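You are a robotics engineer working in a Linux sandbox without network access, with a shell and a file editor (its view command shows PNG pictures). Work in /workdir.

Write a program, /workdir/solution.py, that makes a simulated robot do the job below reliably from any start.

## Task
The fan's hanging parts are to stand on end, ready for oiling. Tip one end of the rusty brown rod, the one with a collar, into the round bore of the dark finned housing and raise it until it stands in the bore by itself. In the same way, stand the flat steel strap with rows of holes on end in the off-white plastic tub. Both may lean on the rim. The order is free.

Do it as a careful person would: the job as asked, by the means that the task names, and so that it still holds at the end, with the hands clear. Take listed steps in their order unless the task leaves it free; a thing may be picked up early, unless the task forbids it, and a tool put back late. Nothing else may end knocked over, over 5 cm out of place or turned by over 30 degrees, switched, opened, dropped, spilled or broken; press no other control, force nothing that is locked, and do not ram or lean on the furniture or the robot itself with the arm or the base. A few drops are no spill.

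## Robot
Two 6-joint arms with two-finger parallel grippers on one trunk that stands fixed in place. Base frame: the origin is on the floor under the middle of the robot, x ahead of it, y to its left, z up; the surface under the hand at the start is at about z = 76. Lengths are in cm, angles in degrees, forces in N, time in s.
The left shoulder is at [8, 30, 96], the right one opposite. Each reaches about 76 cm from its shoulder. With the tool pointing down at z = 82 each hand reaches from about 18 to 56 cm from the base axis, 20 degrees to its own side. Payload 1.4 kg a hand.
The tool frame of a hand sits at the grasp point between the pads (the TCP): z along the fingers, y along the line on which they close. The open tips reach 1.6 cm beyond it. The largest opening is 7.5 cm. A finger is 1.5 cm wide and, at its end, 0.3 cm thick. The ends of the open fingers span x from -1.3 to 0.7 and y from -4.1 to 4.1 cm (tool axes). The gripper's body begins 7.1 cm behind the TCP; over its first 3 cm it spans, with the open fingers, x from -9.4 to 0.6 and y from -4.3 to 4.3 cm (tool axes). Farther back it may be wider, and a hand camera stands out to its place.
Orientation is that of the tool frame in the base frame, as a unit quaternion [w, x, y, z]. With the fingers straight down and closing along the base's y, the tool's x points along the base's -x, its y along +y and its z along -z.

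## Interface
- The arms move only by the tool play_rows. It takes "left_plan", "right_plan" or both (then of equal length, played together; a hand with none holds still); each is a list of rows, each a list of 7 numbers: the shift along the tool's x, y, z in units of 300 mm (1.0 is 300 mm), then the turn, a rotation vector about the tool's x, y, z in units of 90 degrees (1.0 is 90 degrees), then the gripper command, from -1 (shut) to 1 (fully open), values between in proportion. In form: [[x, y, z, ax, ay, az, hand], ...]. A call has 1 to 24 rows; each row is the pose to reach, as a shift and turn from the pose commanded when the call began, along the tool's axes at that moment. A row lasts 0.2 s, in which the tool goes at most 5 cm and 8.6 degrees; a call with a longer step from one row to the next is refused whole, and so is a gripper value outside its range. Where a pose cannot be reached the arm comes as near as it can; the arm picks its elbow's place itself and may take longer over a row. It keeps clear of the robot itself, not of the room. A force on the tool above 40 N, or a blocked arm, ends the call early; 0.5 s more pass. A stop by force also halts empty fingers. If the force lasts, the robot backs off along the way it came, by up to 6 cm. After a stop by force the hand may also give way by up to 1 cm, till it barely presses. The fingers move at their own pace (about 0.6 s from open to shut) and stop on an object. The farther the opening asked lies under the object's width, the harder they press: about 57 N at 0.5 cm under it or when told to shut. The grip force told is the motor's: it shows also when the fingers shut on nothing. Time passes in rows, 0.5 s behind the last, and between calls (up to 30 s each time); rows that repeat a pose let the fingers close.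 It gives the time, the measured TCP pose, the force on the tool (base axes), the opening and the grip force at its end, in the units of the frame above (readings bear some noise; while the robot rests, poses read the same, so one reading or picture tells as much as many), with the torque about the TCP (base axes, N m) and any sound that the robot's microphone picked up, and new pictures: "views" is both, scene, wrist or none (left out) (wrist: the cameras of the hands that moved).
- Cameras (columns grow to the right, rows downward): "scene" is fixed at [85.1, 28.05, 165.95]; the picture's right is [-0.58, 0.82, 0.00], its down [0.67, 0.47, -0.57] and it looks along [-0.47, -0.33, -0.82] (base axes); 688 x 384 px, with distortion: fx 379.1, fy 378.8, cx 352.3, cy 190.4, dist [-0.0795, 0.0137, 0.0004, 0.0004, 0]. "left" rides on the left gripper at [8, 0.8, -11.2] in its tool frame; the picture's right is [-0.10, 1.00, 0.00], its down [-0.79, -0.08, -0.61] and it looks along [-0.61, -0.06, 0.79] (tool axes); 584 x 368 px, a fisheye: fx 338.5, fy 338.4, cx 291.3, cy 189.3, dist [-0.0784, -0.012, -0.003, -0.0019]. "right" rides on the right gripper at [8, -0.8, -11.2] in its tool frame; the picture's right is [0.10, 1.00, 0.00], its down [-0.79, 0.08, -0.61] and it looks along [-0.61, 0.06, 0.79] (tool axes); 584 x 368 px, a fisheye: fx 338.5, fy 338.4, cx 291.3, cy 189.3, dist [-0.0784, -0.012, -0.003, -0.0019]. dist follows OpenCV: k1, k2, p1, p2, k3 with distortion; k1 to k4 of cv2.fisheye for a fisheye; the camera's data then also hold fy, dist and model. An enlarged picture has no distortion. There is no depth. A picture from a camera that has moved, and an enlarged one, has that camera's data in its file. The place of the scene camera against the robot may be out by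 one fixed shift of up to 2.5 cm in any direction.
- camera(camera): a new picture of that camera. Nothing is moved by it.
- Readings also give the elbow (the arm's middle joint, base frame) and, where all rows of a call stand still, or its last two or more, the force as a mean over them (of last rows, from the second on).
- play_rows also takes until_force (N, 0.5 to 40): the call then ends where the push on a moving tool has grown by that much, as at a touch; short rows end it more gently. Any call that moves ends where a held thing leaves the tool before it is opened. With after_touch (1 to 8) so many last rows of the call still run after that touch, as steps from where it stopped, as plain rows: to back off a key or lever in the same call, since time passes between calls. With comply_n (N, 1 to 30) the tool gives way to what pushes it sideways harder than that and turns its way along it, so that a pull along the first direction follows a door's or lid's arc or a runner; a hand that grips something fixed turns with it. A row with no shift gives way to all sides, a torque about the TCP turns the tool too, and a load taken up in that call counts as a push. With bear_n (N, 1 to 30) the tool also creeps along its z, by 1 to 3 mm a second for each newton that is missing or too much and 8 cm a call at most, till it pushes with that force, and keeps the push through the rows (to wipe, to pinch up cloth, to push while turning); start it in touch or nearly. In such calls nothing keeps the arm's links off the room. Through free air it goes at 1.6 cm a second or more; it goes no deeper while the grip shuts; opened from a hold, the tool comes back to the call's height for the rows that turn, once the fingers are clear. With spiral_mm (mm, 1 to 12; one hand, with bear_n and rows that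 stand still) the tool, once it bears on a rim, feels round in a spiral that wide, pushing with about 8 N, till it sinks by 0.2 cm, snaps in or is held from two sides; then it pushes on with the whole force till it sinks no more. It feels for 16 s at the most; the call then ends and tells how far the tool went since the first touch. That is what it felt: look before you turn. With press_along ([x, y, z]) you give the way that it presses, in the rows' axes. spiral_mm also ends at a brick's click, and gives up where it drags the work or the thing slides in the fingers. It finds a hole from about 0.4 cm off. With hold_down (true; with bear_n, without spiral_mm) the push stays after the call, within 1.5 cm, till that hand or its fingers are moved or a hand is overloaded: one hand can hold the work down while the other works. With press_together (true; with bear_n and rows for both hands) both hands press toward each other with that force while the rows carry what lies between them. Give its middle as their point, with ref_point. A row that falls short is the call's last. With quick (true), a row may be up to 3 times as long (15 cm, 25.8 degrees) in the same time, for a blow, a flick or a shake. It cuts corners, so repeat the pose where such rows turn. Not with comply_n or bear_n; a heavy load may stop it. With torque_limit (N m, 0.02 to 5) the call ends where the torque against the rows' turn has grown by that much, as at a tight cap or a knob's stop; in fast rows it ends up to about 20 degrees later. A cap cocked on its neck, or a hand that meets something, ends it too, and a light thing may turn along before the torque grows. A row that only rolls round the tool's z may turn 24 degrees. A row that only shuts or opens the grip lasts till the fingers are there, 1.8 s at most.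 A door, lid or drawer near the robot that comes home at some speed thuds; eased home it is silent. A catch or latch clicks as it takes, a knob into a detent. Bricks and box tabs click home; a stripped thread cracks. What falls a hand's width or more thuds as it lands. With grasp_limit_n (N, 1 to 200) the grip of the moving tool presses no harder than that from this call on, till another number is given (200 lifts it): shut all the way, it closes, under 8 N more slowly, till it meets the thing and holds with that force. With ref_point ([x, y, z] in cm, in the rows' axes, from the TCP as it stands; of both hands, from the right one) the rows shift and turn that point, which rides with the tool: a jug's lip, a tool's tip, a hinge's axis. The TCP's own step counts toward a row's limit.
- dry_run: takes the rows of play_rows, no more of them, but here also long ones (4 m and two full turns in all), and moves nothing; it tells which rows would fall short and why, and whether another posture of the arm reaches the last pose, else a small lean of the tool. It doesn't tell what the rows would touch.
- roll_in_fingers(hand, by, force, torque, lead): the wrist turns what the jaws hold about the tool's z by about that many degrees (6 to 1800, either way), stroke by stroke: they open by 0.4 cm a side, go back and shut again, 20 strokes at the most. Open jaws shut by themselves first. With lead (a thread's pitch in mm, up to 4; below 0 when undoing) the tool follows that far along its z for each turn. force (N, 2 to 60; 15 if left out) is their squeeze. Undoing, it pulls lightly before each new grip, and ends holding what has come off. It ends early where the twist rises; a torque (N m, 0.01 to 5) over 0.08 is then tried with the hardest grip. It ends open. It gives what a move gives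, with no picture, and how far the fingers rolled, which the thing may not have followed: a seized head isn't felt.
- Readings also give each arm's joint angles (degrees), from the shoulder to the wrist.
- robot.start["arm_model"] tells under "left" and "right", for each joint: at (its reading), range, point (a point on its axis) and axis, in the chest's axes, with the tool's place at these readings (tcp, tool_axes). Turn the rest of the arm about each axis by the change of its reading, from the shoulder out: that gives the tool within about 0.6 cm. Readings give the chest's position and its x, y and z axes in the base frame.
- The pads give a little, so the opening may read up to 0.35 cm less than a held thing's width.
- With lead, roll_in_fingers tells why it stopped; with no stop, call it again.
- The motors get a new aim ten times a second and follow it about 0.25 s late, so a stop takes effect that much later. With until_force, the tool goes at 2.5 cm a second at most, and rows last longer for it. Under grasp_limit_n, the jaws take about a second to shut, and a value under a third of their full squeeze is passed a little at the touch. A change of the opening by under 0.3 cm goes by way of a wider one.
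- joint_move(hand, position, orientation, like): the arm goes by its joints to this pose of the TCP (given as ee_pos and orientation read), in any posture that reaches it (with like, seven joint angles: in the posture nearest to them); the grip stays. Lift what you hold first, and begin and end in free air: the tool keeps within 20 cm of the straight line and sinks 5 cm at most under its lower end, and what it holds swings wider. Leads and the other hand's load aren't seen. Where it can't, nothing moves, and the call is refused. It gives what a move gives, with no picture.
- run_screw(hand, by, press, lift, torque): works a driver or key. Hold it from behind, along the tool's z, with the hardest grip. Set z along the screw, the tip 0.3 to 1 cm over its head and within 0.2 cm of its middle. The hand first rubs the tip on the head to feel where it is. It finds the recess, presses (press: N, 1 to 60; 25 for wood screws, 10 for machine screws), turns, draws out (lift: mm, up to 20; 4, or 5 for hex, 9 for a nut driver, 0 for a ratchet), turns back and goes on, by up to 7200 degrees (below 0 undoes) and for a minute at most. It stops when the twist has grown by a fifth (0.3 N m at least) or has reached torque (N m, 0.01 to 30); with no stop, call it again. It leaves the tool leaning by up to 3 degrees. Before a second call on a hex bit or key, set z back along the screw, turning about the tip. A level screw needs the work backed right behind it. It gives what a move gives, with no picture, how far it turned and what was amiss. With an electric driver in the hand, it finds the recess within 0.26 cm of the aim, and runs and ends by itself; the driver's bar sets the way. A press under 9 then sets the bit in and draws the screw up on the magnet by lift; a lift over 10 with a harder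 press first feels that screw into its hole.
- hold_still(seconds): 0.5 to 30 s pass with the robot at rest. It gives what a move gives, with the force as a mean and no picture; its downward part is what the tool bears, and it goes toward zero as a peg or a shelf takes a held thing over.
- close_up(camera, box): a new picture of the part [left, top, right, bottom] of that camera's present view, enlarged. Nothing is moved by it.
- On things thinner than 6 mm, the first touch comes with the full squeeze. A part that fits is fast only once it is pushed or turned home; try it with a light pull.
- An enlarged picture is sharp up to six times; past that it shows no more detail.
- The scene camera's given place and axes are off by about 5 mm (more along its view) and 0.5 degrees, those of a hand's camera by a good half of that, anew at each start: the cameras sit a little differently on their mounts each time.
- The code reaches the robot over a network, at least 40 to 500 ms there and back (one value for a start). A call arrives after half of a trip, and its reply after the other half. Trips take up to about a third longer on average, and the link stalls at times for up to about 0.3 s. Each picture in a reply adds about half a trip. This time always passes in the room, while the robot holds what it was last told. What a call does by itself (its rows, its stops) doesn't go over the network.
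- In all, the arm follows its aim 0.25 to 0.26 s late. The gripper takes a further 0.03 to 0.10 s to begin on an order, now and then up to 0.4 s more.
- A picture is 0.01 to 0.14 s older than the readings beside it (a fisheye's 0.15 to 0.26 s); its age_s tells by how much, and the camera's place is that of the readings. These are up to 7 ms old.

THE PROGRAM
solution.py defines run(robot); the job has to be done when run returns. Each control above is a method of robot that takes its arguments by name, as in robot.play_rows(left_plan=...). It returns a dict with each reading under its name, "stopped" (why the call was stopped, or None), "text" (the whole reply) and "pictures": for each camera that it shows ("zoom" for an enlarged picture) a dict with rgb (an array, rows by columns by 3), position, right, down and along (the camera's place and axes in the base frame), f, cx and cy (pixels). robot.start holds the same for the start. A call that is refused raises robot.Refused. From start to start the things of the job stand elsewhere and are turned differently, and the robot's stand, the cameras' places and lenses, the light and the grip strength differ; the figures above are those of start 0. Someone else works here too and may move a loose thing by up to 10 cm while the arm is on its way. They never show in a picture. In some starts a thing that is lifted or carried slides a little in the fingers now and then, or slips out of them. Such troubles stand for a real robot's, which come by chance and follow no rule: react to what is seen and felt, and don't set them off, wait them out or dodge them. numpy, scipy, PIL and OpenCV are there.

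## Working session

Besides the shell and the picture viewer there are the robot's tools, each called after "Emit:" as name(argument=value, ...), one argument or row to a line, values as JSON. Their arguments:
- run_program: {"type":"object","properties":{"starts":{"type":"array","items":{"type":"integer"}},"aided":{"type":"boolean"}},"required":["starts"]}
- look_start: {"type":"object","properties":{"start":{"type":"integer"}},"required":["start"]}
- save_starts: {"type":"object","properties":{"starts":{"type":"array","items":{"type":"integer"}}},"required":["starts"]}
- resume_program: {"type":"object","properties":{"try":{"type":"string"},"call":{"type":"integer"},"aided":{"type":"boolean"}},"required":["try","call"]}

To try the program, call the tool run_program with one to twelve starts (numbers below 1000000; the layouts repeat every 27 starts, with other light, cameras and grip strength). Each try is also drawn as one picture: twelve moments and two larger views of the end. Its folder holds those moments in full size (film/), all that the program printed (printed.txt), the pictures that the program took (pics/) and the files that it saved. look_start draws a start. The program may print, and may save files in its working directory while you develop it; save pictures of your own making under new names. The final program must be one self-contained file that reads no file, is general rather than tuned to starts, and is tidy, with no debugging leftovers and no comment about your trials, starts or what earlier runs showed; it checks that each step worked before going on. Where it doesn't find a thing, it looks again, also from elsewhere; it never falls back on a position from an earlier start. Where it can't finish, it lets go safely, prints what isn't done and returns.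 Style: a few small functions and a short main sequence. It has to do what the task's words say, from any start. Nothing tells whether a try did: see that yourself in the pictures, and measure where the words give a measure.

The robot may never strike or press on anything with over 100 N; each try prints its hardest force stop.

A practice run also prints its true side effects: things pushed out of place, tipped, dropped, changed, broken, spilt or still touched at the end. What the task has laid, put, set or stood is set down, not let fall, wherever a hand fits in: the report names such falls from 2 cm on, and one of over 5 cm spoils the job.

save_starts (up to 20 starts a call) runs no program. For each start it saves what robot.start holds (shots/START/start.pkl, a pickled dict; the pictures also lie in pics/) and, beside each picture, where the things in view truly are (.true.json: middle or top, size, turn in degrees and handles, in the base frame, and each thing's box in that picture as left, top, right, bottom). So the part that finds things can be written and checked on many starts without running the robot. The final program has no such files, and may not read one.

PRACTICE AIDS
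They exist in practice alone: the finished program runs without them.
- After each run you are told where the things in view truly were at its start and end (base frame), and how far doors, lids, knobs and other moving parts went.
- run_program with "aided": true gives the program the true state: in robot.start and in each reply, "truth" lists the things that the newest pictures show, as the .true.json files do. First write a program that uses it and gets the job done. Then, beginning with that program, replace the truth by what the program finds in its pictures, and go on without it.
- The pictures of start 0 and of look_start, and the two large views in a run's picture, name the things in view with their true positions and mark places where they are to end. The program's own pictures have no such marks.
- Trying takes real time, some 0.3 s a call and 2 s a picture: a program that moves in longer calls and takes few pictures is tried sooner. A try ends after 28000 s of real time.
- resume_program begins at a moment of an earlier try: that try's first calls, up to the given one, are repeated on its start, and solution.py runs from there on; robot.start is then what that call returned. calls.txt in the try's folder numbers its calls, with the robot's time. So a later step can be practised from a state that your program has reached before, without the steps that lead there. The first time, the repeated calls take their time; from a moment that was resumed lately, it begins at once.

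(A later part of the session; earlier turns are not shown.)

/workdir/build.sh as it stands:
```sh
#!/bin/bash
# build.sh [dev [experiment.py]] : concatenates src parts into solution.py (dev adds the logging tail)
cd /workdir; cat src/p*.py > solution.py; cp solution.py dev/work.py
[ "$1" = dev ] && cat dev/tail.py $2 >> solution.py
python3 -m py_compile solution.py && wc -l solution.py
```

```bash
cd /workdir; cat src/p5*.py; cat src/p4*.py
```

```text
# ---------------------------------------------------------------- planning

HOVER = 8.0
IMPOSSIBLE = 250.0
HANDOVER = 6.0
SHUT = 0.4


@dataclass
class Grasp:
    """A way to hold a thing. In the hand, the thing's x axis points to its foot, on the camera's side."""
    thing: Thing
    hand: str
    turned: int             # 180 if the foot is the lying thing's other end
    offset: float           # from the thing's middle to the fingertips, away from the foot
    flat: np.ndarray        # the tool's pose in the thing's frame as it is taken
    cost: float
    for_standing: bool = False
    pushing: bool = False   # the fingers are shut, and only push the thing
    swing: float = 0.0      # how far the foot has since sunk about the grip

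    @property
    def aslant(self):
        """Whether the hand leans to one side of the thing."""
        return abs(self.flat[2, 1]) > 0.1

    @property
    def opening(self):
        return SHUT if self.pushing else min(2 * self.thing.half_width + 3, 7.0)

    def on(self, place):
        return place @ spin("z", self.turned) @ self.flat

    @property
    def tool(self):
        return shift(x=-self.offset) @ spin("y", -self.swing) @ shift(x=self.offset) @ self.flat


@dataclass
class Stand:
    """How a held thing goes into its vessel: tipped in at one tilt, raised to another on the way down and leant on the rim."""
    thing: Thing
    facing: float           # bearing of the hand from the thing
    leaning: float          # bearing toward which the top leans
    entry_tilt: float
    tilt: float

    def pose(self, vessel, height):
        """The thing's pose with its foot so high over the vessel's floor."""
        depth, play = VESSEL[self.thing].depth, VESSEL[self.thing].play
        share = np.clip(height / (depth + 1), 0, 1)
        aside = (play - depth * np.tan(np.radians(self.tilt))) * (1 - share)
        foot = shift(*origin(vessel)) @ spin("z", self.leaning) @ shift(x=aside, z=height - depth)
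        lean = spin("y", self.tilt + (self.entry_tilt - self.tilt) * share**2)
        return foot @ lean @ spin("z", self.facing - self.leaning) @ spin("y", 90) @ shift(x=-self.thing.half_length)


def spine(thing, count=9):
    """Points that span a thing, in its frame."""
    return grid(np.linspace(-1, 1, count) * thing.half_length, np.array([-1, 1]) * thing.half_width, [0]).reshape(-1, 3)


def outline(load, tool):
    return apply(tool @ inv(load.tool), spine(load.thing))


def heading(pose):
    return np.degrees(np.arctan2(pose[..., 1, 0], pose[..., 0, 0]))


def strain(room, wanted, needed=-np.inf):
    return (np.clip(wanted - room, 0, 4.5 * wanted) / wanted) ** 2 + IMPOSSIBLE * (room < needed)


def cheapest(moves):
    return min(moves, key=lambda move: move[0])


def arm_room(world, hand, q, width, but, over_bench):
    """Least distances of hand and forearm from what is surely there and from what is suspected."""
    _, elbow, forearm, wrist, tool = links(hand, q)
    joints = origin(np.stack([wrist @ WRIST_MOTOR, wrist, forearm, (elbow + forearm) / 2], -3))
    points = np.concatenate([apply(tool, np.concatenate(hand_parts(width))), joints], -2)
    girth = np.r_[np.zeros(points.shape[-2] - 4), [4.5] * 4]
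    return [(room - girth).min(-1) for room in world.room(points, but, over_bench)]


def hand_cost(world, hand, tools, width, but, reach=0.5, over_bench=False):
    """How awkward tool poses are: near the arm's limits, or near something."""
    q, spare = inverse(hand, tools)
    cost = 3 * strain(spare, reach + 3, reach) + (q[..., 4] / 90) ** 2
    ok = cost < IMPOSSIBLE
    sure, suspected = arm_room(world, hand, q[ok], width, but, over_bench)
    cost[ok] += 6 * strain(sure, 3, 0.6) + 3 * strain(suspected, 2.5)
    return cost


def travel_cost(world, arm, q):
    """How unfit postures are for passing through; a load is best carried low and over bare bench."""
    carried, tools = [arm.load.thing] if arm.load else [], forward(arm.hand, q)
    rooms = np.array(arm_room(world, arm.hand, q, arm.opening, carried, True))
    cost = strain(inverse(arm.hand, tools)[1], 2)
    if arm.load:
        points = outline(arm.load, tools)
        rooms = np.minimum(rooms, np.min(world.room(points, carried, True), -1))
        cost += (points[..., 2].mean(-1) - TABLE) / 100 + 0.25 * (lookup(world.free, points) < 1).mean(-1)
    return cost + 4 * strain(rooms[0], 8, 1.5) + 2 * strain(rooms[1], 6)


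def route(world, arm, goal):
    """Stations in joint space that take the arm and its load to the goal by the best of many ways."""
    chance = np.random.default_rng(0)
    best = np.linspace(arm.angles() + arm.error, goal, 4)
    for spread in (1, 0.5, 0.25) if arm.load else (1,):
        detours = chance.normal(0, 1, (200, 1, 6)) + chance.normal(0, 0.6, (200, 2, 6))
        detours *= np.linspace(0, spread, 200)[:, None, None] * (10, 25, 25, 30, 10, 15)
        knots = best + np.pad(detours, ((0, 0), (1, 1), (0, 0)))
        knots[:, 1:3] = knots[:, 1:3].clip(JOINT_LOW + 6, JOINT_HIGH - 6)
        q = np.linspace(knots[:, :-1], knots[:, 1:], 8, axis=2)
        steps = norm(np.diff(origin(forward(arm.hand, q)), axis=2), axis=-1) + norm(np.diff(q, axis=2), axis=-1) / 5
        costs = (travel_cost(world, arm, (q[:, :, 1:] + q[:, :, :-1]) / 2) + 0.15) * steps
        best = knots[costs.sum((1, 2)).argmin()]
    return best[1:]


def vantage(world, arm, point, avoid=()):
    """A tool pose from which the hand's camera sees a point past the fingers, and its bearing, if possible none of those to avoid."""
    bearing, slope, distance, side = grid(np.arange(0, 360, 15), (20, 35, 50, 62), (28, 36, 46, 58), (-25, 25)).reshape(-1, 4).T
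    eye = shift(*point) @ spin("z", bearing) @ spin("y", slope) @ shift(z=distance) @ spin("y", 180)
    tools = eye @ spin("z", 180) @ spin("x", side) @ spin("y", 30) @ shift(x=-8, z=11.2)
    q, spare = inverse(arm.hand, tools)
    costs = travel_cost(world, arm, q) + strain(spare, 3, 1) + norm(q - arm.angles(), axis=1) / 200
    costs += (distance / 50) ** 2 + (slope / 80) ** 2
    for used in avoid:
        costs += 3 * np.cos(np.radians(bearing - used) / 2) ** 8
    return tools[costs.argmin()], bearing[costs.argmin()]


def grasps(world, thing):
    """All the ways in which a hand might take a lying thing; those that have failed cost more."""
    now = world.places[thing]
    lever = 6 if pinned(thing, now) else 3.5
    if thing is ROD:
        # Leaning farther, one finger would meet the bench before the other is past the rod's middle.
        sides = (-18, 0, 18) + ((-35, 35) if now[2, 2] < 0.85 else ())
        ways = itertools.product(SIDE, (0, 180), (-10, -6, -1.5, 1, 3, 5, 7, 10), (-22, -10, 0, 12, 24), sides)
    else:
        ways = itertools.product(SIDE, (0, 180), (-4, 0, 3.5, 4.7), (-20, -10, 0, 12, 22, 30), (0,))
    for hand, turned, offset, pitch, side in ways:
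        tips = shift(x=-offset, z=TABLE - thing.z + 1.2 * abs(np.tan(np.radians(side))) + abs(pitch) / 60)
        flat = tips @ spin("x", 180 + side) @ spin("y", pitch) @ shift(*-FINGERTIP)
        if thing is ROD:
            cost = (pitch / 35) ** 2 + (side / 15) ** 2 + ((offset + (-1.4 if turned else 1.4)) / lever) ** 2
        else:
            cost = (pitch / 22) ** 2 + (offset / 4.7) ** 4
        cost += world.setbacks[thing, hand, turned, offset]
        yield Grasp(thing, hand, turned, offset, flat, cost, 0 < offset < 8 and not side and (thing is STRAP or not turned))


def push(world, thing, hand, turned, offset, facing, pitch, aside=0.0, height=0.0):
    """A way to set the shut fingertips on a thing, or beyond its end."""
    flat = shift(-offset, aside, height) @ spin("z", facing) @ spin("x", 180) @ spin("y", pitch) @ shift(*-FINGERTIP)
    return Grasp(thing, hand, turned, offset, flat, 4 + (pitch / 30) ** 2 + world.setbacks[thing, hand, turned, offset], pushing=True)


def drags(world, thing):
    """Ways to press on a flat thing, so as to drag it out of a place too tight for a grasp."""
    ways = itertools.product(SIDE, (0, 180), (2, 4, 5.7), range(0, 360, 20), (-20, 0, 20))
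    return [push(world, thing, *way) for way in ways if thing is STRAP and not propped(thing, world.places[thing])]


def grasp_cost(world, grasp, places):
    tools = grasp.on(places)
    path = np.stack([tools @ shift(z=along) for along in (-HOVER, 1)])
    steep = bool(places[:, 2, 2].min() < 0.85)
    return hand_cost(world, grasp.hand, path, grasp.opening, [grasp.thing], over_bench=steep).max(0) + grasp.cost


def grasp_pose(world, grasp):
    """The tool pose that takes the thing where it is; a little to one side if a finger comes close to something else."""
    asides = np.linspace(-1, 1, 5) * (0.4 if grasp.aslant else 0.8)
    tools = grasp.on(world.places[grasp.thing]) @ shift(y=asides)
    return tools[np.argmin(hand_cost(world, grasp.hand, tools, grasp.opening, [grasp.thing]) + 1.5 * asides**2)]


def best_stand(world, grasp):
    """The cheapest way to stand the thing up from this grasp, and its cost."""
    thing = grasp.thing
    vessel, depth = world.places[VESSEL[thing]], VESSEL[thing].depth
    x, y, _ = arm_base(grasp.hand) - origin(vessel)
    leans, tilts = (range(0, 360, 45), ((9, 9), (22, 9))) if thing is ROD else ((0, 180), ((10, 10), (24, 10), (24, 22)))
    facings = np.degrees(np.arctan2(y, x)) + np.arange(-90, 91, 10)
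    choices = np.array([(facing, facing + lean, *tilt) for facing, lean, tilt in itertools.product(facings, leans, tilts)]).T
    stands = Stand(thing, *choices)
    path = np.stack([stands.pose(vessel, height) for height in (depth + 5, depth / 2, 0)]) @ grasp.tool
    costs = hand_cost(world, grasp.hand, np.r_[path, path[-1:] @ shift(z=-9)], 2 * thing.half_width + 2, [thing], 1.5, True)
    costs = costs.max(0) + costs.mean(0) / 2 + (stands.entry_tilt / 40) ** 2 + (stands.tilt / 17) ** 4
    return costs.min() + thing.mass * (grasp.offset / 4) ** 4, Stand(thing, *choices[:, costs.argmin()])


def apart(thing, pose, other):
    return norm(apply(pose, spine(thing)) - apply(other, spine(thing)), axis=1).max()


def pinned(thing, poses):
    """Whether the thing lies too close to the plinth to be lifted."""
    over = apply(poses, spine(thing))
    over[..., 2] = PLINTH[2].mean()
    return (box_distance(PLINTH, over).min(-1) < 2) & ~propped(thing, poses)


def between(start, end, share):
    """Poses on the bench that lead from one to another."""
    turn = (heading(end) - heading(start) + 180) % 360 - 180
    place = origin(start) + np.multiply.outer(share, origin(end) - origin(start))
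    return shift(*np.moveaxis(place, -1, 0)) @ spin("z", heading(start) + np.multiply.outer(share, turn))


def spots(world, thing):
    """Poses on bare bench, clear of everything, where the thing could be put down; many are near where it lies."""
    now, chance = world.places[thing], np.random.default_rng(0)
    far = shift(*chance.uniform((15, -60), (62, 60), (4000, 2)).T, thing.z) @ spin("z", chance.uniform(0, 360, 4000))
    near = shift(*chance.normal(now[:2, 3], 9, (1500, 2)).T, thing.z) @ spin("z", chance.normal(heading(now), 25, 1500))
    picks = []
    for poses, count in ((far, 300), (near, 120)):
        points = apply(poses, spine(thing))
        clear = (lookup(world.free, points).min(1) > 2) & (world.room(points, [thing])[0].min(1) > 3.5) & ~pinned(thing, poses)
        picks.append(poses[clear][:count])
    if not any(map(len, picks)):
        raise Trouble(f"no clear spot is seen for the {thing.name}")
    return np.concatenate(picks)


def slide_cost(world, thing, ends):
    """How awkward it is to slide the thing straight to these poses."""
    points = apply(between(world.places[thing], ends, np.linspace(0.06, 1, 24)), spine(thing, 25))
    sure, suspected = world.room(points, [thing])
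    travel = norm(np.diff(points, axis=0), axis=-1).sum(0).max(1)
    return 6 * strain(sure[3:].min((0, 2)), 1.5, 0.3) + (strain(suspected.min(2), 2).mean(0) * 2 + 1 / 8) * travel


def resting_place(world, grasp):
    """A spot, near where the thing was taken, on which the hand can well lay it down again."""
    places = spots(world, grasp.thing)
    return places[np.argmin(grasp_cost(world, grasp, places) + norm(origin(places) - origin(world.places[grasp.thing]), axis=1) / 20)]


def best_nudge(world, thing):
    """For a thing that lies too close along something to be gripped: how to push one end aslant, where to, and the cost."""
    ways, now, length = [], world.places[thing], thing.half_length
    for hand, turned, out, facing, pitch in itertools.product(SIDE, (0, 180), (1, -1), (90, -90), (-38, -27, -20, 20, 27, 38)):
        grasp = push(world, thing, hand, turned, length + 3, facing, pitch, 0.6 * out, -0.5)
        spot = now @ spin("z", turned) @ shift(x=length + 7) @ spin("z", -15 * out) @ shift(x=-length) @ spin("z", turned)
        beyond = lookup(world.off_bench, apply(spot, spine(thing))).mean()
        ways.append((grasp_cost(world, grasp, np.array([now, spot])).sum() + slide_cost(world, thing, spot[None])[0] + beyond, grasp, spot))
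    return cheapest(ways)


def slides(world, grasp):
    """Whether the thing stays on the bench while this grasp moves it."""
    return grasp.pushing or pinned(grasp.thing, world.places[grasp.thing])


def sweep_cost(world, grasp, spot):
    """How much more awkward the hand is in the middle of a slide than at its ends."""
    costs = grasp_cost(world, grasp, between(world.places[grasp.thing], spot, np.linspace(0, 1, 9)))
    return costs.max() - costs[[0, -1]].max()


def best_relay(world, thing, options, take, finish):
    """The cost, grasp and spot of the best first move, given what each grasp costs to take and to stand the thing with."""
    useful = (finish < min(finish.min() + 4, IMPOSSIBLE)) | (take < min(take.min() + 8, IMPOSSIBLE))
    useful |= [grasp.cost < 0.2 for grasp in options]
    options, take, finish = list(itertools.compress(options, useful)), take[useful, None], finish[useful, None]
    sliding, pushing = np.array([(slides(world, grasp), grasp.pushing) for grasp in options]).T[..., None]
    now, clear, outward = world.places[thing], spots(world, thing), np.concatenate([circle(radius, 24) for radius in (5, 9, 14)])
    places = np.concatenate([clear, shift(*outward[outward[:, 0] > -1].T) @ now])
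    dragged = np.arange(len(places)) >= len(clear)
    hold = np.array([grasp_cost(world, grasp, places) for grasp in options])
    grip = np.where(pushing, np.inf, hold)
    rest = np.where(pinned(thing, places), np.inf, grip + finish).min(0)
    rest = np.minimum(rest, (grip + HANDOVER + (grip + rest)[:, ~dragged].min(1, keepdims=True)).min(0))
    way = np.where(sliding, slide_cost(world, thing, places) / (1 + 4 * pushing), norm(origin(places) - origin(now), axis=1) / 40)
    total = np.where(pushing == dragged, take + HANDOVER + way + hold + rest, np.inf)
    best = (np.inf, None, None)
    for n, m in zip(*np.unravel_index(np.argsort(total, None)[:1000], total.shape)):
        if total[n, m] < best[0]:
            best = cheapest([best, (total[n, m] + (sweep_cost(world, options[n], places[m]) if sliding[n] else 0), options[n], places[m])])
    return best


def plan(world, thing):
    """The next move for a lying thing: a grasp, and a better spot to put it, or None if it can be stood up at once."""
    now, options = world.places[thing], [*grasps(world, thing), *drags(world, thing)]
    finish = np.array([best_stand(world, grasp)[0] if grasp.for_standing else np.inf for grasp in options])
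    take = np.array([grasp_cost(world, grasp, now[None])[0] for grasp in options])
    moves = [(np.inf if pinned(thing, now) else np.min(take + finish), options[np.argmin(take + finish)], None)]
    if moves[0][0] > HANDOVER + finish.min() + 1:
        moves.append(best_relay(world, thing, options, take, finish))
    if take.min() > 25 and thing is ROD and not propped(thing, now):
        moves.append(best_nudge(world, thing))
    cost, grasp, spot = cheapest(moves)
    if cost >= IMPOSSIBLE:
        raise Trouble(f"no way is seen to take the {thing.name} to the {VESSEL[thing].name}")
    return grasp, spot


# ---------------------------------------------------------------- what is known of the bench

CELL = 0.5


def lookout(hand, outward, roll=0):
    """Joint angles from which the hand's camera overlooks the bench; with a roll it looks back from farther out."""
    shoulder = 20 if roll else -5
    return np.array([SIDE[hand] * outward, shoulder, 91 - shoulder, 83, 0, SIDE[hand] * roll])


def lookup(chart, points):
    index = ((points[..., :2] - WORKSPACE[:, 0]) / CELL + 0.5).astype(int)
    return chart[index[..., 0].clip(0, chart.shape[0] - 1), index[..., 1].clip(0, chart.shape[1] - 1)]


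def box_distance(bounds, points):
    over = np.abs(points - bounds.mean(1)) - np.ptp(bounds, axis=1) / 2
    return norm(np.maximum(over, 0), axis=-1) + np.minimum(over.max(-1), 0)


def body_distance(thing, pose, points):
    """Distance from a thing's body; a vessel's reaches from its rim down to the bench."""
    local = (points - origin(pose)) @ pose[:3, :3]
    if thing in VESSEL:
        return box_distance(np.outer([thing.half_length, thing.half_width, thing.z - TABLE], [-1, 1]), local)
    return post_distance(thing.half_width + thing.wall, 0, local)


def post_distance(radius, top, points):
    beside, above = norm(points[..., :2], axis=-1) - radius, points[..., 2] - top
    return np.hypot(np.maximum(beside, 0), np.maximum(above, 0)) + np.minimum(np.maximum(beside, above), 0)


class World:
    """The arms, the places of the job's things and a chart of everything else."""

    def __init__(self, robot):
        self.robot = robot
        self.arms = {hand: Arm(robot, hand) for hand in SIDE}
        self.errors = {hand: np.zeros(6) for hand in SIDE}
        self.scene = View("scene", robot.start["pictures"]["scene"], self.arms)
        self.views, self.matches, self.places, self.stood, self.setbacks = [], [], {}, set(), Counter()
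        self.patience = 7.0
        self.ceiling = np.zeros(plane(WORKSPACE, CELL, 0).shape[:2])
        self.off_bench = self.free = self.ceiling

    def snap(self, hand):
        return View(hand, self.robot.camera(camera=hand)["pictures"][hand], self.arms)

    def zoom(self, corners):
        """A list with an enlarged scene picture that holds the given pixels; empty if they are out of view."""
        low, high = np.nan_to_num([corners.min(0), corners.max(0)]).clip(0, self.scene.colour.shape[1::-1]).astype(int)
        if min(high - low) < 20:
            return []
        view = View("scene", self.robot.close_up(camera="scene", box=[*low.tolist(), *high.tolist()])["pictures"]["zoom"], self.arms)
        view.pose = self.scene.pose
        return [view]

    def zoom_on(self, pose, radius):
        return self.zoom(self.scene.project(origin(pose) + circle(radius, 12)))

    def tiles(self):
        """Enlarged scene pictures of all that the arms could reach."""
        reach = plane(WORKSPACE, 3, TABLE).reshape(-1, 3)
        pixels = self.scene.project(reach[(reach[:, 0] > 10) & (norm(reach[:, :2], axis=1) < 85)])
        size = np.array(self.scene.colour.shape[1::-1]) / 3
        boxes = [np.array([corner - 0.04, corner + 1.04]) * size for corner in grid(range(3), range(3)).reshape(-1, 2)]
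        boxes = [corners for corners in boxes if ((pixels > corners[0]) & (pixels < corners[1])).all(1).sum() > 12]
        return [view for corners in boxes for view in self.zoom(corners)]

    def register(self, views, rough=False):
        """Tie new views to the known ones, and so learn where the cameras and the hands truly are."""
        known = len(self.views)
        for view in views:
            if view.q is not None:
                view.pose = forward(view.camera, view.q + self.errors[view.camera]) @ inv(forward(view.camera, view.q)) @ view.given
            view.find_marks()
        self.views += views
        pairs = [(n, m, a, b) for (m, b), (n, a) in itertools.combinations(enumerate(self.views), 2) if n >= known and m < 24]
        if rough:
            adjust(self.views, [(n, m, *rays) for n, m, a, b in pairs if (a.q is None) != (b.q is None) for rays in common_marks(a, b, 7)])
        self.matches += [(n, m, *rays) for n, m, a, b in pairs for rays in common_marks(a, b, 2)]
        for hand, (steady, latest) in adjust(self.views + [self.scene], self.matches).items():
            self.errors[hand] = steady
            self.arms[hand].error = steady + latest * (views[-1].camera == hand)

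    def outline_bench(self):
        """Chart the distance from the stretch of bench whose marks were matched."""
        marks = [(on_table(self.views[n].pose, a), on_table(self.views[m].pose, b)) for n, m, a, b in self.matches]
        marks = np.array([a for a, b in marks if norm(a - b) < 0.2])
        beyond = np.ones(self.ceiling.shape, np.uint8)
        if len(marks):
            cv2.fillConvexPoly(beyond, cv2.convexHull(np.int32((marks - WORKSPACE[:, 0]) / CELL)[:, ::-1].copy()), 0)
            self.off_bench = ndimage.distance_transform_edt(beyond) * CELL

    def chart(self, views):
        """Carve away all space through which some view sees bare bench; other things may stand in what is left."""
        points = plane(WORKSPACE, CELL, TABLE)
        masks = [view.bare() for view in views]
        solid, heights = np.ones(points.shape[:2], bool), np.zeros(points.shape[:2])
        for height in range(19):
            seen = np.array([view.sample(points + (0, 0, height), mask) for view, mask in zip(views, masks)])
            own = np.zeros_like(solid)
            for thing, pose in self.places.items():
                margin = {ROD: 2, STRAP: 1.2, TUB: 0.9, HOUSING: 4.3 if height > 9 else -np.inf}[thing]
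                own |= body_distance(thing, pose, points + (0, 0, height)) < margin
            if height == 0:
                free = own | ((seen >= 0.5).sum(0) > (seen < 0.5).sum(0))
            solid &= (seen < 0.5).any(0) & ~(seen >= 0.5).any(0) & ~own
            heights += solid
        heights[box_distance(PLINTH, points + (0, 0, 7)) < 5] = 0
        cone = -2.5 * norm(plane(square(3) + (0, CELL), CELL, 0), axis=-1)
        self.ceiling = ndimage.grey_dilation(np.where(heights > 0, TABLE + heights + 0.5, TABLE - 20), structure=cone)
        patches = ndimage.label(free & (self.off_bench < 1))[0]
        bench = patches == 1 + np.bincount(patches.ravel(), minlength=2)[1:].argmax()
        self.free = ndimage.distance_transform_edt(ndimage.binary_closing(bench)) * CELL

    def in_vessel(self, thing, pose):
        vessel = VESSEL[thing]
        return vessel in self.places and body_distance(vessel, self.places[vessel], apply(pose, spine(thing))).min() < -3.5

    def room(self, points, but=(), over_bench=False):
        """Distances from what is surely there (the robot's trunk, the job's things) and from what the chart only suspects."""
        sure = [box_distance(part, points) - 1 for part in (PLINTH, COLUMN, *SHOULDERS)] + [points[..., 2] - TABLE] * over_bench
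        sure += [body_distance(thing, pose, points) for thing, pose in self.places.items() if thing not in but]
        for thing, vessel in VESSEL.items():
            if vessel in self.places and thing not in self.places:
                radius, top = 4 + thing.half_length / 2.2, 2 * thing.half_length - vessel.depth
                sure.append(post_distance(radius, top, points - origin(self.places[vessel])))
        return np.min(sure, 0), (points[..., 2] - lookup(self.ceiling, points)) / 1.5
```

```bash
cd /workdir; ./build.sh
```

```text
1398 solution.py
```

Emit:
run_program(
  starts=[145,146,147,148,149,150,151,152,153,154,155,156],
)

```text
start 145: the program ran to its end; ended at 302 s after 165 calls; force stops 0; side effects: none; picture: runs/055_start145/film.png
truly, at the start (base frame, cm): short rusty down-rod middle [31.0, -8.5, 77.5], turned 23.0 degrees; bore of the finned housing top [55.5, -53.4, 75.9], turned 45.0 degrees; slotted strap middle [40.8, -28.2, 76.2], turned -108.0 degrees; plastic tub middle [12.2, -58.3, 80.3], turned -133.0 degrees; parts tray middle [28.3, -42.4, 77.2], turned 45.0 degrees; thin screwdriver middle [59.9, -35.0, 76.6], turned 172.0 degrees; finned motor housing middle [57.0, -54.9, 82.7], turned 45.0 degrees; slot insulating paper middle [41.6, -57.4, 76.0]; hexagonal pot middle [67.7, -30.3, 78.0], turned 51.0 degrees; combination pliers handle middle [69.1, -18.5, 76.7], turned to 0.0 degrees (shut 0.0, open 32.0); combination pliers middle [68.2, -16.8, 76.7], turned 171.0 degrees; grey fan top cover middle [65.8, -6.1, 83.3], turned 85.0 degrees; grey fan stator middle [65.8, -6.1, 85.3], turned 85.0 degrees; grey fan bottom cover middle [65.8, -6.1, 79.4], turned 85.0 degrees; leather wallet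 middle [36.4, -66.5, 77.4], turned 31.0 degrees; short screwdriver middle [72.5, -22.8, 77.0], turned -173.0 degrees
truly, at the end (base frame, cm): short rusty down-rod middle [54.8, -49.3, 90.0], turned 117.0 degrees; bore of the finned housing top [55.5, -53.4, 75.9], turned 45.0 degrees; slotted strap middle [13.5, -58.4, 81.6], turned -92.0 degrees; plastic tub middle [12.2, -58.3, 80.3], turned -131.0 degrees; parts tray middle [28.2, -42.4, 77.2], turned 45.0 degrees; rewound fan stator middle [3.5, -81.3, 83.7], turned 115.0 degrees; rewound fan bottom cover middle [3.5, -81.3, 77.8], turned 115.0 degrees; leather wallet middle [36.4, -66.5, 77.4], turned 31.0 degrees; oil can middle [-16.6, -81.0, 85.3], turned 65.0 degrees; slot insulating paper middle [41.6, -57.4, 76.0]
truly, parts that move: combination pliers handle turns from 0 (shut) to 32 (open) degrees: 0 at the start, 0 to 0 on the way, 0 at the end; tare key slides from 0 (shut) to 2 (open) mm: -0 at the start, -0 to -0 on the way, -0 at the end
Done: the strap in the tub.
Done: the rod in the housing.

start 146: the program ran to its end; ended at 384 s after 228 calls; force stops 0; side effects: none; picture: runs/055_start146/film.png
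truly, at the start (base frame, cm): short rusty down-rod middle [20.2, 15.6, 77.4], turned -132.0 degrees; bore of the finned housing top [49.9, 59.0, 75.9], turned 135.0 degrees; slotted strap middle [20.0, 49.9, 76.2], turned 51.0 degrees; plastic tub middle [50.9, 12.4, 80.3], turned -114.0 degrees; parts tray middle [38.9, 31.8, 77.2], turned 135.0 degrees; slot insulating paper middle [53.9, 45.1, 76.0]; leather wallet middle [63.0, 40.0, 77.4], turned 121.0 degrees; finned motor housing middle [51.4, 60.6, 82.7], turned 135.0 degrees; thin screwdriver middle [31.5, 63.4, 76.6], turned -98.0 degrees; oil can middle [77.5, -13.1, 85.3], turned 155.0 degrees; burnt fan stator middle [79.9, 34.6, 83.7], turned 155.0 degrees; burnt fan bottom cover middle [79.9, 34.6, 77.8], turned 155.0 degrees; hexagonal pot middle [26.7, 71.3, 78.0], turned 141.0 degrees
truly, at the end (base frame, cm): short rusty down-rod middle [45.9, 57.8, 91.2], turned -160.0 degrees; slotted strap middle [55.3, 11.6, 83.3], turned 79.0 degrees; plastic tub middle [51.2, 12.4, 80.3], turned -115.0 degrees; grey fan top cover middle [2.5, 69.3, 83.3], turned 175.0 degrees; grey fan stator middle [2.5, 69.3, 85.3], turned 175.0 degrees; grey fan bottom cover middle [2.5, 69.3, 79.4], turned 175.0 degrees; combination pliers middle [13.2, 71.7, 76.7], turned -99.0 degrees; combination pliers handle middle [15.0, 72.6, 76.7], turned to 0.0 degrees (shut 0.0, open 32.0); notebook middle [2.2, 74.2, 76.8], turned 95.0 degrees; hexagonal pot middle [26.7, 71.3, 78.0], turned 141.0 degrees; short screwdriver middle [19.3, 76.1, 77.0], turned -83.0 degrees; thin screwdriver middle [31.5, 63.4, 76.6], turned -98.0 degrees; pin punch middle [11.3, 82.0, 76.4], turned -92.0 degrees; steel scale pan middle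 [-2.5, 88.8, 81.6], turned 135.0 degrees; wire scale middle [-9.3, 86.2, 77.7], turned 115.0 degrees
truly, parts that move: combination pliers handle turns from 0 (shut) to 32 (open) degrees: 0 at the start, 0 to 0 on the way, 0 at the end
Done: the strap in the tub.
Done: the rod in the housing.

start 147: the program ran to its end; ended at 354 s after 199 calls; force stops 0; side effects: none; picture: runs/055_start147/film.png
truly, at the start (base frame, cm): short rusty down-rod middle [21.9, -1.7, 77.5], turned -90.0 degrees; bore of the finned housing top [77.0, 11.5, 75.9], turned 90.0 degrees; slotted strap middle [50.8, 27.2, 76.2], turned -169.0 degrees; plastic tub middle [48.0, -21.4, 80.3], turned 125.0 degrees; grey fan top cover middle [50.8, 52.2, 83.3], turned 130.0 degrees; grey fan stator middle [50.8, 52.2, 85.3], turned 130.0 degrees; grey fan bottom cover middle [50.8, 52.2, 79.4], turned 130.0 degrees; rewound fan stator middle [60.0, -45.0, 83.7], turned 160.0 degrees; rewound fan bottom cover middle [60.0, -45.0, 77.8], turned 160.0 degrees; oil can middle [45.5, -59.0, 85.3], turned 110.0 degrees; combination pliers handle middle [62.0, 45.7, 76.7], turned to 0.0 degrees (shut 0.0, open 32.0); combination pliers middle [60.1, 46.4, 76.7], turned -144.0 degrees; notebook middle [54.0, 55.9, 76.8], turned 50.0 degrees; thin screwdriver middle [67.1, 27.6, 76.6], turned -143.0 degrees; hexagonal pot middle [69.3, 36.5, 78.0], turned 96.0 degrees; parts tray middle [50.0, 0.0, 77.2], turned 90.0 degrees
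truly, at the end (base frame, cm): short rusty down-rod middle [75.0, 15.3, 91.0], turned 125.0 degrees; bore of the finned housing top [77.0, 11.5, 75.9], turned 90.0 degrees; slotted strap middle [51.4, -24.2, 83.3], turned -131.0 degrees; plastic tub middle [48.4, -21.6, 80.3], turned 125.0 degrees; oil can middle [45.5, -59.0, 85.3], turned 110.0 degrees
truly, parts that move: combination pliers handle turns from 0 (shut) to 32 (open) degrees: 0 at the start, 0 to 0 on the way, 0 at the end; tare key slides from 0 (shut) to 2 (open) mm: -0 at the start, -0 to -0 on the way, -0 at the end
Done: the strap in the tub.
Done: the rod in the housing.

start 148: the program ran to its end; ended at 822 s after 411 calls; force stops 0; side effects: none; picture: runs/055_start148/film.png
truly, at the start (base frame, cm): short rusty down-rod middle [30.0, -11.8, 77.5], turned 49.0 degrees; bore of the finned housing top [59.0, -49.9, 75.9], turned 45.0 degrees; slotted strap middle [45.4, -16.4, 76.2], turned 68.0 degrees; plastic tub middle [14.1, -50.9, 80.3], turned 86.0 degrees; parts tray middle [31.8, -38.9, 77.2], turned 45.0 degrees; slot insulating paper middle [45.1, -53.9, 76.0]; thin screwdriver middle [63.4, -31.5, 76.6], turned 172.0 degrees; finned motor housing middle [60.6, -51.4, 82.7], turned 45.0 degrees; hexagonal pot middle [71.3, -26.7, 78.0], turned 51.0 degrees; leather wallet middle [40.0, -63.0, 77.4], turned 31.0 degrees; combination pliers handle middle [72.6, -15.0, 76.7], turned to 0.0 degrees (shut 0.0, open 32.0); combination pliers middle [71.7, -13.2, 76.7], turned 171.0 degrees; grey fan top cover middle [69.3, -2.5, 83.3], turned 85.0 degrees; grey fan stator middle [69.3, -2.5, 85.3], turned 85.0 degrees; grey fan bottom cover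 middle [69.3, -2.5, 79.4], turned 85.0 degrees; short screwdriver middle [76.1, -19.3, 77.0], turned -173.0 degrees
truly, at the end (base frame, cm): short rusty down-rod middle [59.9, -45.8, 91.2], turned 103.0 degrees; bore of the finned housing top [59.0, -49.9, 75.9], turned 45.0 degrees; slotted strap middle [11.8, -54.3, 83.3], turned -37.0 degrees; plastic tub middle [14.2, -51.1, 80.3], turned 85.0 degrees; rewound fan stator middle [7.1, -77.8, 83.7], turned 115.0 degrees; rewound fan bottom cover middle [7.1, -77.8, 77.8], turned 115.0 degrees; oil can middle [-13.1, -77.5, 85.3], turned 65.0 degrees; parts tray middle [31.8, -38.9, 77.2], turned 45.0 degrees; leather wallet middle [40.0, -63.0, 77.4], turned 31.0 degrees; burnt fan stator middle [34.6, -79.9, 83.7], turned 65.0 degrees
truly, parts that move: combination pliers handle turns from 0 (shut) to 32 (open) degrees: 0 at the start, 0 to 0 on the way, 0 at the end; tare key slides from 0 (shut) to 2 (open) mm: -0 at the start, -0 to -0 on the way, -0 at the end
stopped in row 7 (right hand): the held thing left the tool; the commanded pose is now the measured one
stopped in row 6 (right hand): the held thing left the tool; the commanded pose is now the measured one
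stopped in row 7 (right hand): the held thing left the tool; the commanded pose is now the measured one
stopped in row 7 (right hand): the held thing left the tool; the commanded pose is now the measured one
Done: the strap in the tub.
Done: the rod in the housing.

start 149: the program ran to its end; ended at 246 s after 159 calls; force stops 0; side effects: none; picture: runs/055_start149/film.png
truly, at the start (base frame, cm): short rusty down-rod middle [23.9, 8.4, 77.5], turned -64.0 degrees; bore of the finned housing top [53.4, 55.5, 75.9], turned 135.0 degrees; slotted strap middle [28.6, 44.1, 76.2], turned -69.0 degrees; plastic tub middle [62.3, 20.2, 80.3], turned 135.0 degrees; parts tray middle [42.4, 28.3, 77.2], turned 135.0 degrees; slot insulating paper middle [57.4, 41.6, 76.0]; leather wallet middle [66.5, 36.4, 77.4], turned 121.0 degrees; finned motor housing middle [54.9, 57.0, 82.7], turned 135.0 degrees; thin screwdriver middle [35.0, 59.9, 76.6], turned -98.0 degrees; hexagonal pot middle [30.3, 67.7, 78.0], turned 141.0 degrees; oil can middle [81.0, -16.6, 85.3], turned 155.0 degrees; burnt fan stator middle [83.4, 31.1, 83.7], turned 155.0 degrees
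truly, at the end (base frame, cm): short rusty down-rod middle [55.2, 51.8, 91.2], turned -49.0 degrees; slotted strap middle [66.4, 22.3, 83.3], turned -60.0 degrees; plastic tub middle [62.8, 20.2, 80.3], turned 134.0 degrees; grey fan top cover middle [6.1, 65.8, 83.3], turned 175.0 degrees; grey fan stator middle [6.1, 65.8, 85.3], turned 175.0 degrees; grey fan bottom cover middle [6.1, 65.8, 79.4], turned 175.0 degrees; notebook middle [5.7, 70.6, 76.8], turned 95.0 degrees; combination pliers middle [16.8, 68.2, 76.7], turned -99.0 degrees; combination pliers handle middle [18.5, 69.1, 76.7], turned to 0.0 degrees (shut 0.0, open 32.0); hexagonal pot middle [30.3, 67.7, 78.0], turned 141.0 degrees; short screwdriver middle [22.8, 72.5, 77.0], turned -83.0 degrees; pin punch middle [14.8, 78.5, 76.4], turned -92.0 degrees; thin screwdriver middle [35.0, 59.9, 76.6], turned -98.0 degrees; steel scale pan middle [1.0, 85.3, 81.6], turned 135.0 degrees; wire scale middle [-5.7, 82.6, 77.7], turned 115.0 degrees; old capacitor middle [9.7, 86.2, 77.0], turned 107.0 degrees
truly, parts that move: combination pliers handle turns from 0 (shut) to 32 (open) degrees: 0 at the start, 0 to 0 on the way, 0 at the end
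Done: the strap in the tub.
Done: the rod in the housing.

start 150: the program ran to its end; ended at 418 s after 252 calls; force stops 0; side effects: none; picture: runs/055_start150/film.png
truly, at the start (base frame, cm): short rusty down-rod middle [40.9, 7.6, 77.5], turned -50.0 degrees; bore of the finned housing top [53.4, 55.5, 75.9], turned 135.0 degrees; slotted strap middle [19.9, 41.6, 76.2], turned 88.0 degrees; plastic tub middle [57.5, 12.0, 80.3], turned 110.0 degrees; parts tray middle [42.4, 28.3, 77.2], turned 135.0 degrees; slot insulating paper middle [57.4, 41.6, 76.0]; leather wallet middle [66.5, 36.4, 77.4], turned 121.0 degrees; finned motor housing middle [54.9, 57.0, 82.7], turned 135.0 degrees; thin screwdriver middle [35.0, 59.9, 76.6], turned -98.0 degrees; hexagonal pot middle [30.3, 67.7, 78.0], turned 141.0 degrees; oil can middle [81.0, -16.6, 85.3], turned 155.0 degrees; burnt fan stator middle [83.4, 31.1, 83.7], turned 155.0 degrees; burnt fan bottom cover middle [83.4, 31.1, 77.8], turned 155.0 degrees
truly, at the end (base frame, cm): short rusty down-rod middle [54.1, 59.7, 91.1], turned 93.0 degrees; slotted strap middle [62.3, 11.4, 83.3], turned 72.0 degrees; plastic tub middle [58.6, 12.1, 80.3], turned 109.0 degrees; grey fan top cover middle [6.1, 65.8, 83.3], turned 175.0 degrees; grey fan stator middle [6.1, 65.8, 85.3], turned 175.0 degrees; grey fan bottom cover middle [6.1, 65.8, 79.4], turned 175.0 degrees; combination pliers middle [16.8, 68.2, 76.7], turned -99.0 degrees; combination pliers handle middle [18.5, 69.1, 76.7], turned to 0.0 degrees (shut 0.0, open 32.0); notebook middle [5.7, 70.6, 76.8], turned 95.0 degrees; hexagonal pot middle [30.3, 67.7, 78.0], turned 141.0 degrees; short screwdriver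 middle [22.8, 72.5, 77.0], turned -83.0 degrees; thin screwdriver middle [35.0, 59.9, 76.6], turned -98.0 degrees; pin punch middle [14.8, 78.5, 76.4], turned -92.0 degrees; steel scale pan middle [1.0, 85.3, 81.6], turned 135.0 degrees; old capacitor middle [9.7, 86.2, 77.0], turned 107.0 degrees; wire scale middle [-5.7, 82.6, 77.7], turned 115.0 degrees
truly, parts that move: combination pliers handle turns from 0 (shut) to 32 (open) degrees: 0 at the start, 0 to 0 on the way, 0 at the end
stopped in row 2 (left hand): the arm was blocked; the commanded pose is now the measured one
Done: the strap in the tub.
Done: the rod in the housing.

start 151: the program ran to its end; ended at 313 s after 177 calls; force stops 0; side effects: none; picture: runs/055_start151/film.png
truly, at the start (base frame, cm): short rusty down-rod middle [28.0, 16.2, 77.4], turned -82.0 degrees; bore of the finned housing top [64.0, 59.0, 75.9], turned 135.0 degrees; slotted strap middle [25.9, 51.1, 76.2], turned 105.0 degrees; plastic tub middle [69.1, 21.3, 80.3], turned 137.0 degrees; parts tray middle [53.0, 31.8, 77.2], turned 135.0 degrees; slot insulating paper middle [68.0, 45.1, 76.0]; thin screwdriver middle [45.6, 63.4, 76.6], turned -98.0 degrees; finned motor housing middle [65.5, 60.6, 82.7], turned 135.0 degrees; leather wallet middle [77.1, 40.0, 77.4], turned 121.0 degrees; hexagonal pot middle [40.9, 71.3, 78.0], turned 141.0 degrees
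truly, at the end (base frame, cm): short rusty down-rod middle [60.6, 56.7, 91.2], turned -147.0 degrees; slotted strap middle [73.7, 21.4, 83.3], turned 83.0 degrees; plastic tub middle [69.8, 21.5, 80.3], turned 135.0 degrees; grey fan top cover middle [16.7, 69.3, 83.3], turned 175.0 degrees; grey fan stator middle [16.7, 69.3, 85.3], turned 175.0 degrees; grey fan bottom cover middle [16.7, 69.3, 79.4], turned 175.0 degrees; notebook middle [16.3, 74.2, 76.8], turned 95.0 degrees; combination pliers middle [27.4, 71.7, 76.7], turned -99.0 degrees; combination pliers handle middle [29.1, 72.6, 76.7], turned to 0.0 degrees (shut 0.0, open 32.0); wire scale middle [4.9, 86.2, 77.7], turned 115.0 degrees; steel scale pan middle [11.6, 88.8, 81.6], turned 135.0 degrees; pin punch middle [25.4, 82.0, 76.4], turned -92.0 degrees; short screwdriver middle [33.4, 76.1, 77.0], turned -83.0 degrees
truly, parts that move: combination pliers handle turns from 0 (shut) to 32 (open) degrees: 0 at the start, 0 to 0 on the way, 0 at the end; tare key slides from 0 (shut) to 2 (open) mm: -0 at the start, -0 to -0 on the way, -0 at the end
Done: the strap in the tub.
Done: the rod in the housing.

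start 152: the program ran to its end; ended at 317 s after 190 calls; force stops 0; side effects: none; picture: runs/055_start152/film.png
truly, at the start (base frame, cm): short rusty down-rod middle [25.3, -3.9, 77.5], turned -125.0 degrees; bore of the finned housing top [77.0, 11.5, 75.9], turned 90.0 degrees; slotted strap middle [44.1, 20.5, 76.2], turned -79.0 degrees; plastic tub middle [52.1, -21.5, 80.3], turned -74.0 degrees; grey fan top cover middle [50.8, 52.2, 83.3], turned 130.0 degrees; grey fan stator middle [50.8, 52.2, 85.3], turned 130.0 degrees; grey fan bottom cover middle [50.8, 52.2, 79.4], turned 130.0 degrees; rewound fan stator middle [60.0, -45.0, 83.7], turned 160.0 degrees; rewound fan bottom cover middle [60.0, -45.0, 77.8], turned 160.0 degrees; oil can middle [45.5, -59.0, 85.3], turned 110.0 degrees; combination pliers handle middle [62.0, 45.7, 76.7], turned to 0.0 degrees (shut 0.0, open 32.0); combination pliers middle [60.1, 46.4, 76.7], turned -144.0 degrees; notebook middle [54.0, 55.9, 76.8], turned 50.0 degrees; thin screwdriver middle [67.1, 27.6, 76.6], turned -143.0 degrees; hexagonal pot middle [69.3, 36.5, 78.0], turned 96.0 degrees; parts tray middle [50.0, 0.0, 77.2], turned 90.0 degrees
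truly, at the end (base frame, cm): short rusty down-rod middle [72.8, 12.3, 91.2], turned 171.0 degrees; bore of the finned housing top [76.9, 11.5, 75.9], turned 90.0 degrees; slotted strap middle [55.5, -23.7, 83.3], turned -122.0 degrees; plastic tub middle [52.2, -21.6, 80.3], turned -74.0 degrees; oil can middle [45.5, -59.0, 85.3], turned 110.0 degrees
truly, parts that move: combination pliers handle turns from 0 (shut) to 32 (open) degrees: 0 at the start, 0 to 0 on the way, 0 at the end; tare key slides from 0 (shut) to 2 (open) mm: -0 at the start, -0 to -0 on the way, -0 at the end
Done: the strap in the tub.
Done: the rod in the housing.

start 153: the program ran to its end; ended at 549 s after 313 calls; force stops 0; side effects: none; picture: runs/055_start153/film.png
truly, at the start (base frame, cm): short rusty down-rod middle [17.4, 14.3, 77.4], turned -90.0 degrees; bore of the finned housing top [53.4, 55.5, 75.9], turned 135.0 degrees; slotted strap middle [17.9, 49.0, 76.2], turned -121.0 degrees; plastic tub middle [52.7, 6.0, 80.3], turned 158.0 degrees; parts tray middle [42.4, 28.3, 77.2], turned 135.0 degrees; slot insulating paper middle [57.4, 41.6, 76.0]; leather wallet middle [66.5, 36.4, 77.4], turned 121.0 degrees; finned motor housing middle [54.9, 57.0, 82.7], turned 135.0 degrees; thin screwdriver middle [35.0, 59.9, 76.6], turned -98.0 degrees; hexagonal pot middle [30.3, 67.7, 78.0], turned 141.0 degrees; oil can middle [81.0, -16.6, 85.3], turned 155.0 degrees; burnt fan stator middle [83.4, 31.1, 83.7], turned 155.0 degrees
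truly, at the end (base frame, cm): short rusty down-rod middle [50.0, 53.5, 89.9], turned -148.0 degrees; bore of the finned housing top [53.4, 55.5, 75.9], turned 135.0 degrees; slotted strap middle [57.3, 4.4, 83.3], turned -117.0 degrees; plastic tub middle [53.6, 6.1, 80.3], turned 157.0 degrees; grey fan top cover middle [6.1, 65.8, 83.3], turned 175.0 degrees; grey fan stator middle [6.1, 65.8, 85.3], turned 175.0 degrees; grey fan bottom cover middle [6.1, 65.8, 79.4], turned 175.0 degrees; notebook middle [5.7, 70.6, 76.8], turned 95.0 degrees; combination pliers middle [16.8, 68.2, 76.7], turned -99.0 degrees; combination pliers handle middle [18.5, 69.1, 76.7], turned to 0.0 degrees (shut 0.0, open 32.0); hexagonal pot middle [30.3, 67.7, 78.0], turned 141.0 degrees; short screwdriver middle [22.8, 72.5, 77.0], turned -83.0 degrees; pin punch middle [14.8, 78.5, 76.4], turned -92.0 degrees; thin screwdriver middle [35.0, 59.9, 76.6], turned -98.0 degrees; steel scale pan middle [1.0, 85.3, 81.6], turned 135.0 degrees; wire scale middle [-5.7, 82.6, 77.7], turned 115.0 degrees
truly, parts that move: combination pliers handle turns from 0 (shut) to 32 (open) degrees: 0 at the start, 0 to 0 on the way, 0 at the end; tare key slides from 0 (shut) to 2 (open) mm: -0 at the start, -0 to -0 on the way, -0 at the end
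stopped in row 9 (left hand): the held thing left the tool; the commanded pose is now the measured one
stopped in row 6 (left hand): the held thing left the tool; the commanded pose is now the measured one
Done: the strap in the tub.
Done: the rod in the housing.

start 154: the program ran to its end; ended at 946 s after 386 calls; force stops 0; side effects: none; picture: runs/055_start154/film.png
truly, at the start (base frame, cm): short rusty down-rod middle [36.0, 6.1, 77.5], turned 149.0 degrees; bore of the finned housing top [78.1, 37.8, 75.9], turned 135.0 degrees; slotted strap middle [62.2, 31.9, 76.2], turned 132.0 degrees; plastic tub middle [77.5, -8.9, 80.3], turned 153.0 degrees; grey fan top cover middle [30.8, 48.1, 83.3], turned 175.0 degrees; grey fan stator middle [30.8, 48.1, 85.3], turned 175.0 degrees; grey fan bottom cover middle [30.8, 48.1, 79.4], turned 175.0 degrees; combination pliers handle middle [43.3, 51.4, 76.7], turned to 0.0 degrees (shut 0.0, open 32.0); combination pliers middle [41.5, 50.5, 76.7], turned -99.0 degrees; notebook middle [30.5, 53.0, 76.8], turned 95.0 degrees; hexagonal pot middle [55.0, 50.1, 78.0], turned 141.0 degrees; thin screwdriver middle [59.7, 42.2, 76.6], turned -98.0 degrees; short screwdriver middle [47.6, 54.9, 77.0], turned -83.0 degrees; pin punch middle [39.6, 60.8, 76.4], turned -92.0 degrees; parts tray middle [67.2, 10.6, 77.2], turned 135.0 degrees; old capacitor middle [34.5, 68.5, 77.0], turned 107.0 degrees
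truly, at the end (base frame, cm): short rusty down-rod middle [74.2, 36.9, 91.2], turned 178.0 degrees; slotted strap middle [62.2, 31.9, 76.2], turned 132.0 degrees; plastic tub middle [77.5, -8.9, 80.3], turned 153.0 degrees; tare key middle [10.3, 60.9, 78.1], slid to -0.0 (shut 0.0, open 0.2); grey fan top cover middle [30.8, 48.1, 83.3], turned 175.0 degrees; wire scale middle [19.0, 65.0, 77.7], turned 115.0 degrees; steel scale pan middle [25.7, 67.6, 81.6], turned 135.0 degrees; grey fan stator middle [30.8, 48.1, 85.3], turned 175.0 degrees; grey fan bottom cover middle [30.8, 48.1, 79.4], turned 175.0 degrees; fan canopy middle [14.3, 75.5, 78.5], turned 135.0 degrees; notebook middle [30.5, 53.0, 76.8], turned 95.0 degrees; bunch of burnt copper wire middle [29.2, 79.2, 87.9], turned -135.0 degrees; bunch of burnt copper wire middle [26.5, 81.8, 87.9], turned 135.0 degrees; turn counter middle [24.7, 80.2, 82.7], turned to 0.0 degrees (shut 0.0, open 360.0); winder crank middle [29.2, 82.1, 86.7], turned to 0.0 degrees (shut 0.0, open 360.0); bunch of burnt copper wire middle [31.9, 81.8, 87.9], turned -45.0 degrees
truly, parts that move: combination pliers handle turns from 0 (shut) to 32 (open) degrees: 0 at the start, 0 to 0 on the way, 0 at the end; tare key slides from 0 (shut) to 2 (open) mm: -0 at the start, -0 to -0 on the way, -0 at the end; turn counter turns from 0 (shut) to 360 (open) degrees: 0 at the start, 0 to 0 on the way, 0 at the end; winder crank turns from 0 (shut) to 360 (open) degrees: 0 at the start, 0 to 0 on the way, 0 at the end
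the strap is no longer seen
the strap is not seen standing in the tub
the strap is no longer seen
the strap is not seen standing in the tub
the strap is no longer seen
the strap is no longer seen
the strap is not seen standing in the tub
NOT done: the strap in the tub.
Done: the rod in the housing.

start 155: the program ran to its end; ended at 529 s after 263 calls; force stops 0; side effects: none; picture: runs/055_start155/film.png
truly, at the start (base frame, cm): short rusty down-rod middle [16.7, -18.8, 77.4], turned 152.0 degrees; bore of the finned housing top [62.6, -46.3, 75.9], turned 45.0 degrees; slotted strap middle [57.1, -11.9, 76.2], turned -108.0 degrees; plastic tub middle [26.6, -55.4, 80.3], turned -146.0 degrees; parts tray middle [35.4, -35.4, 77.2], turned 45.0 degrees; slot insulating paper middle [48.6, -50.3, 76.0]; finned motor housing middle [64.1, -47.9, 82.7], turned 45.0 degrees; leather wallet middle [43.5, -59.4, 77.4], turned 31.0 degrees; thin screwdriver middle [67.0, -27.9, 76.6], turned 172.0 degrees; hexagonal pot middle [74.8, -23.2, 78.0], turned 51.0 degrees; combination pliers handle middle [76.2, -11.5, 76.7], turned to 0.0 degrees (shut 0.0, open 32.0); combination pliers middle [75.3, -9.7, 76.7], turned 171.0 degrees; grey fan top cover middle [72.8, 1.0, 83.3], turned 85.0 degrees; grey fan stator middle [72.8, 1.0, 85.3], turned 85.0 degrees
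truly, at the end (base frame, cm): short rusty down-rod middle [58.4, -45.9, 91.2], turned -178.0 degrees; bore of the finned housing top [62.6, -46.3, 75.9], turned 45.0 degrees; slotted strap middle [31.7, -56.4, 83.3], turned 80.0 degrees; plastic tub middle [27.6, -55.6, 80.3], turned -143.0 degrees; rewound fan stator middle [10.6, -74.2, 83.7], turned 115.0 degrees; rewound fan bottom cover middle [10.6, -74.2, 77.8], turned 115.0 degrees; oil can middle [-9.6, -73.9, 85.3], turned 65.0 degrees; parts tray middle [35.4, -35.4, 77.2], turned 45.0 degrees; leather wallet middle [43.5, -59.4, 77.4], turned 31.0 degrees; burnt fan stator middle [38.2, -76.4, 83.7], turned 65.0 degrees
truly, parts that move: combination pliers handle turns from 0 (shut) to 32 (open) degrees: 0 at the start, 0 to 0 on the way, 0 at the end
Done: the strap in the tub.
Done: the rod in the housing.

start 156: the program ran to its end; ended at 254 s after 146 calls; force stops 0; side effects: none; picture: runs/055_start156/film.png
truly, at the start (base frame, cm): short rusty down-rod middle [21.5, 41.2, 77.5], turned 97.0 degrees; bore of the finned housing top [77.0, 16.5, 75.9], turned 90.0 degrees; slotted strap middle [44.6, 22.4, 76.2], turned 82.0 degrees; plastic tub middle [47.3, -14.5, 80.3], turned -96.0 degrees; oil can middle [45.5, -54.0, 85.3], turned 110.0 degrees; rewound fan stator middle [60.0, -40.0, 83.7], turned 160.0 degrees; rewound fan bottom cover middle [60.0, -40.0, 77.8], turned 160.0 degrees; parts tray middle [50.0, 5.0, 77.2], turned 90.0 degrees; grey fan top cover middle [50.8, 57.2, 83.3], turned 130.0 degrees; grey fan stator middle [50.8, 57.2, 85.3], turned 130.0 degrees; grey fan bottom cover middle [50.8, 57.2, 79.4], turned 130.0 degrees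; thin screwdriver middle [67.1, 32.6, 76.6], turned -143.0 degrees; combination pliers handle middle [62.0, 50.7, 76.7], turned to 0.0 degrees (shut 0.0, open 32.0); combination pliers middle [60.1, 51.4, 76.7], turned -144.0 degrees; hexagonal pot middle [69.3, 41.5, 78.0], turned 96.0 degrees; notebook middle [54.0, 60.9, 76.8], turned 50.0 degrees
truly, at the end (base frame, cm): short rusty down-rod middle [73.1, 17.1, 89.9], turned 174.0 degrees; slotted strap middle [51.1, -17.3, 83.3], turned 52.0 degrees; plastic tub middle [47.9, -14.8, 80.3], turned -95.0 degrees; oil can middle [45.5, -54.0, 85.3], turned 110.0 degrees
truly, parts that move: combination pliers handle turns from 0 (shut) to 32 (open) degrees: 0 at the start, 0 to 0 on the way, 0 at the end; tare key slides from 0 (shut) to 2 (open) mm: -0 at the start, -0 to -0 on the way, -0 at the end
Done: the strap in the tub.
Done: the rod in the housing.
```

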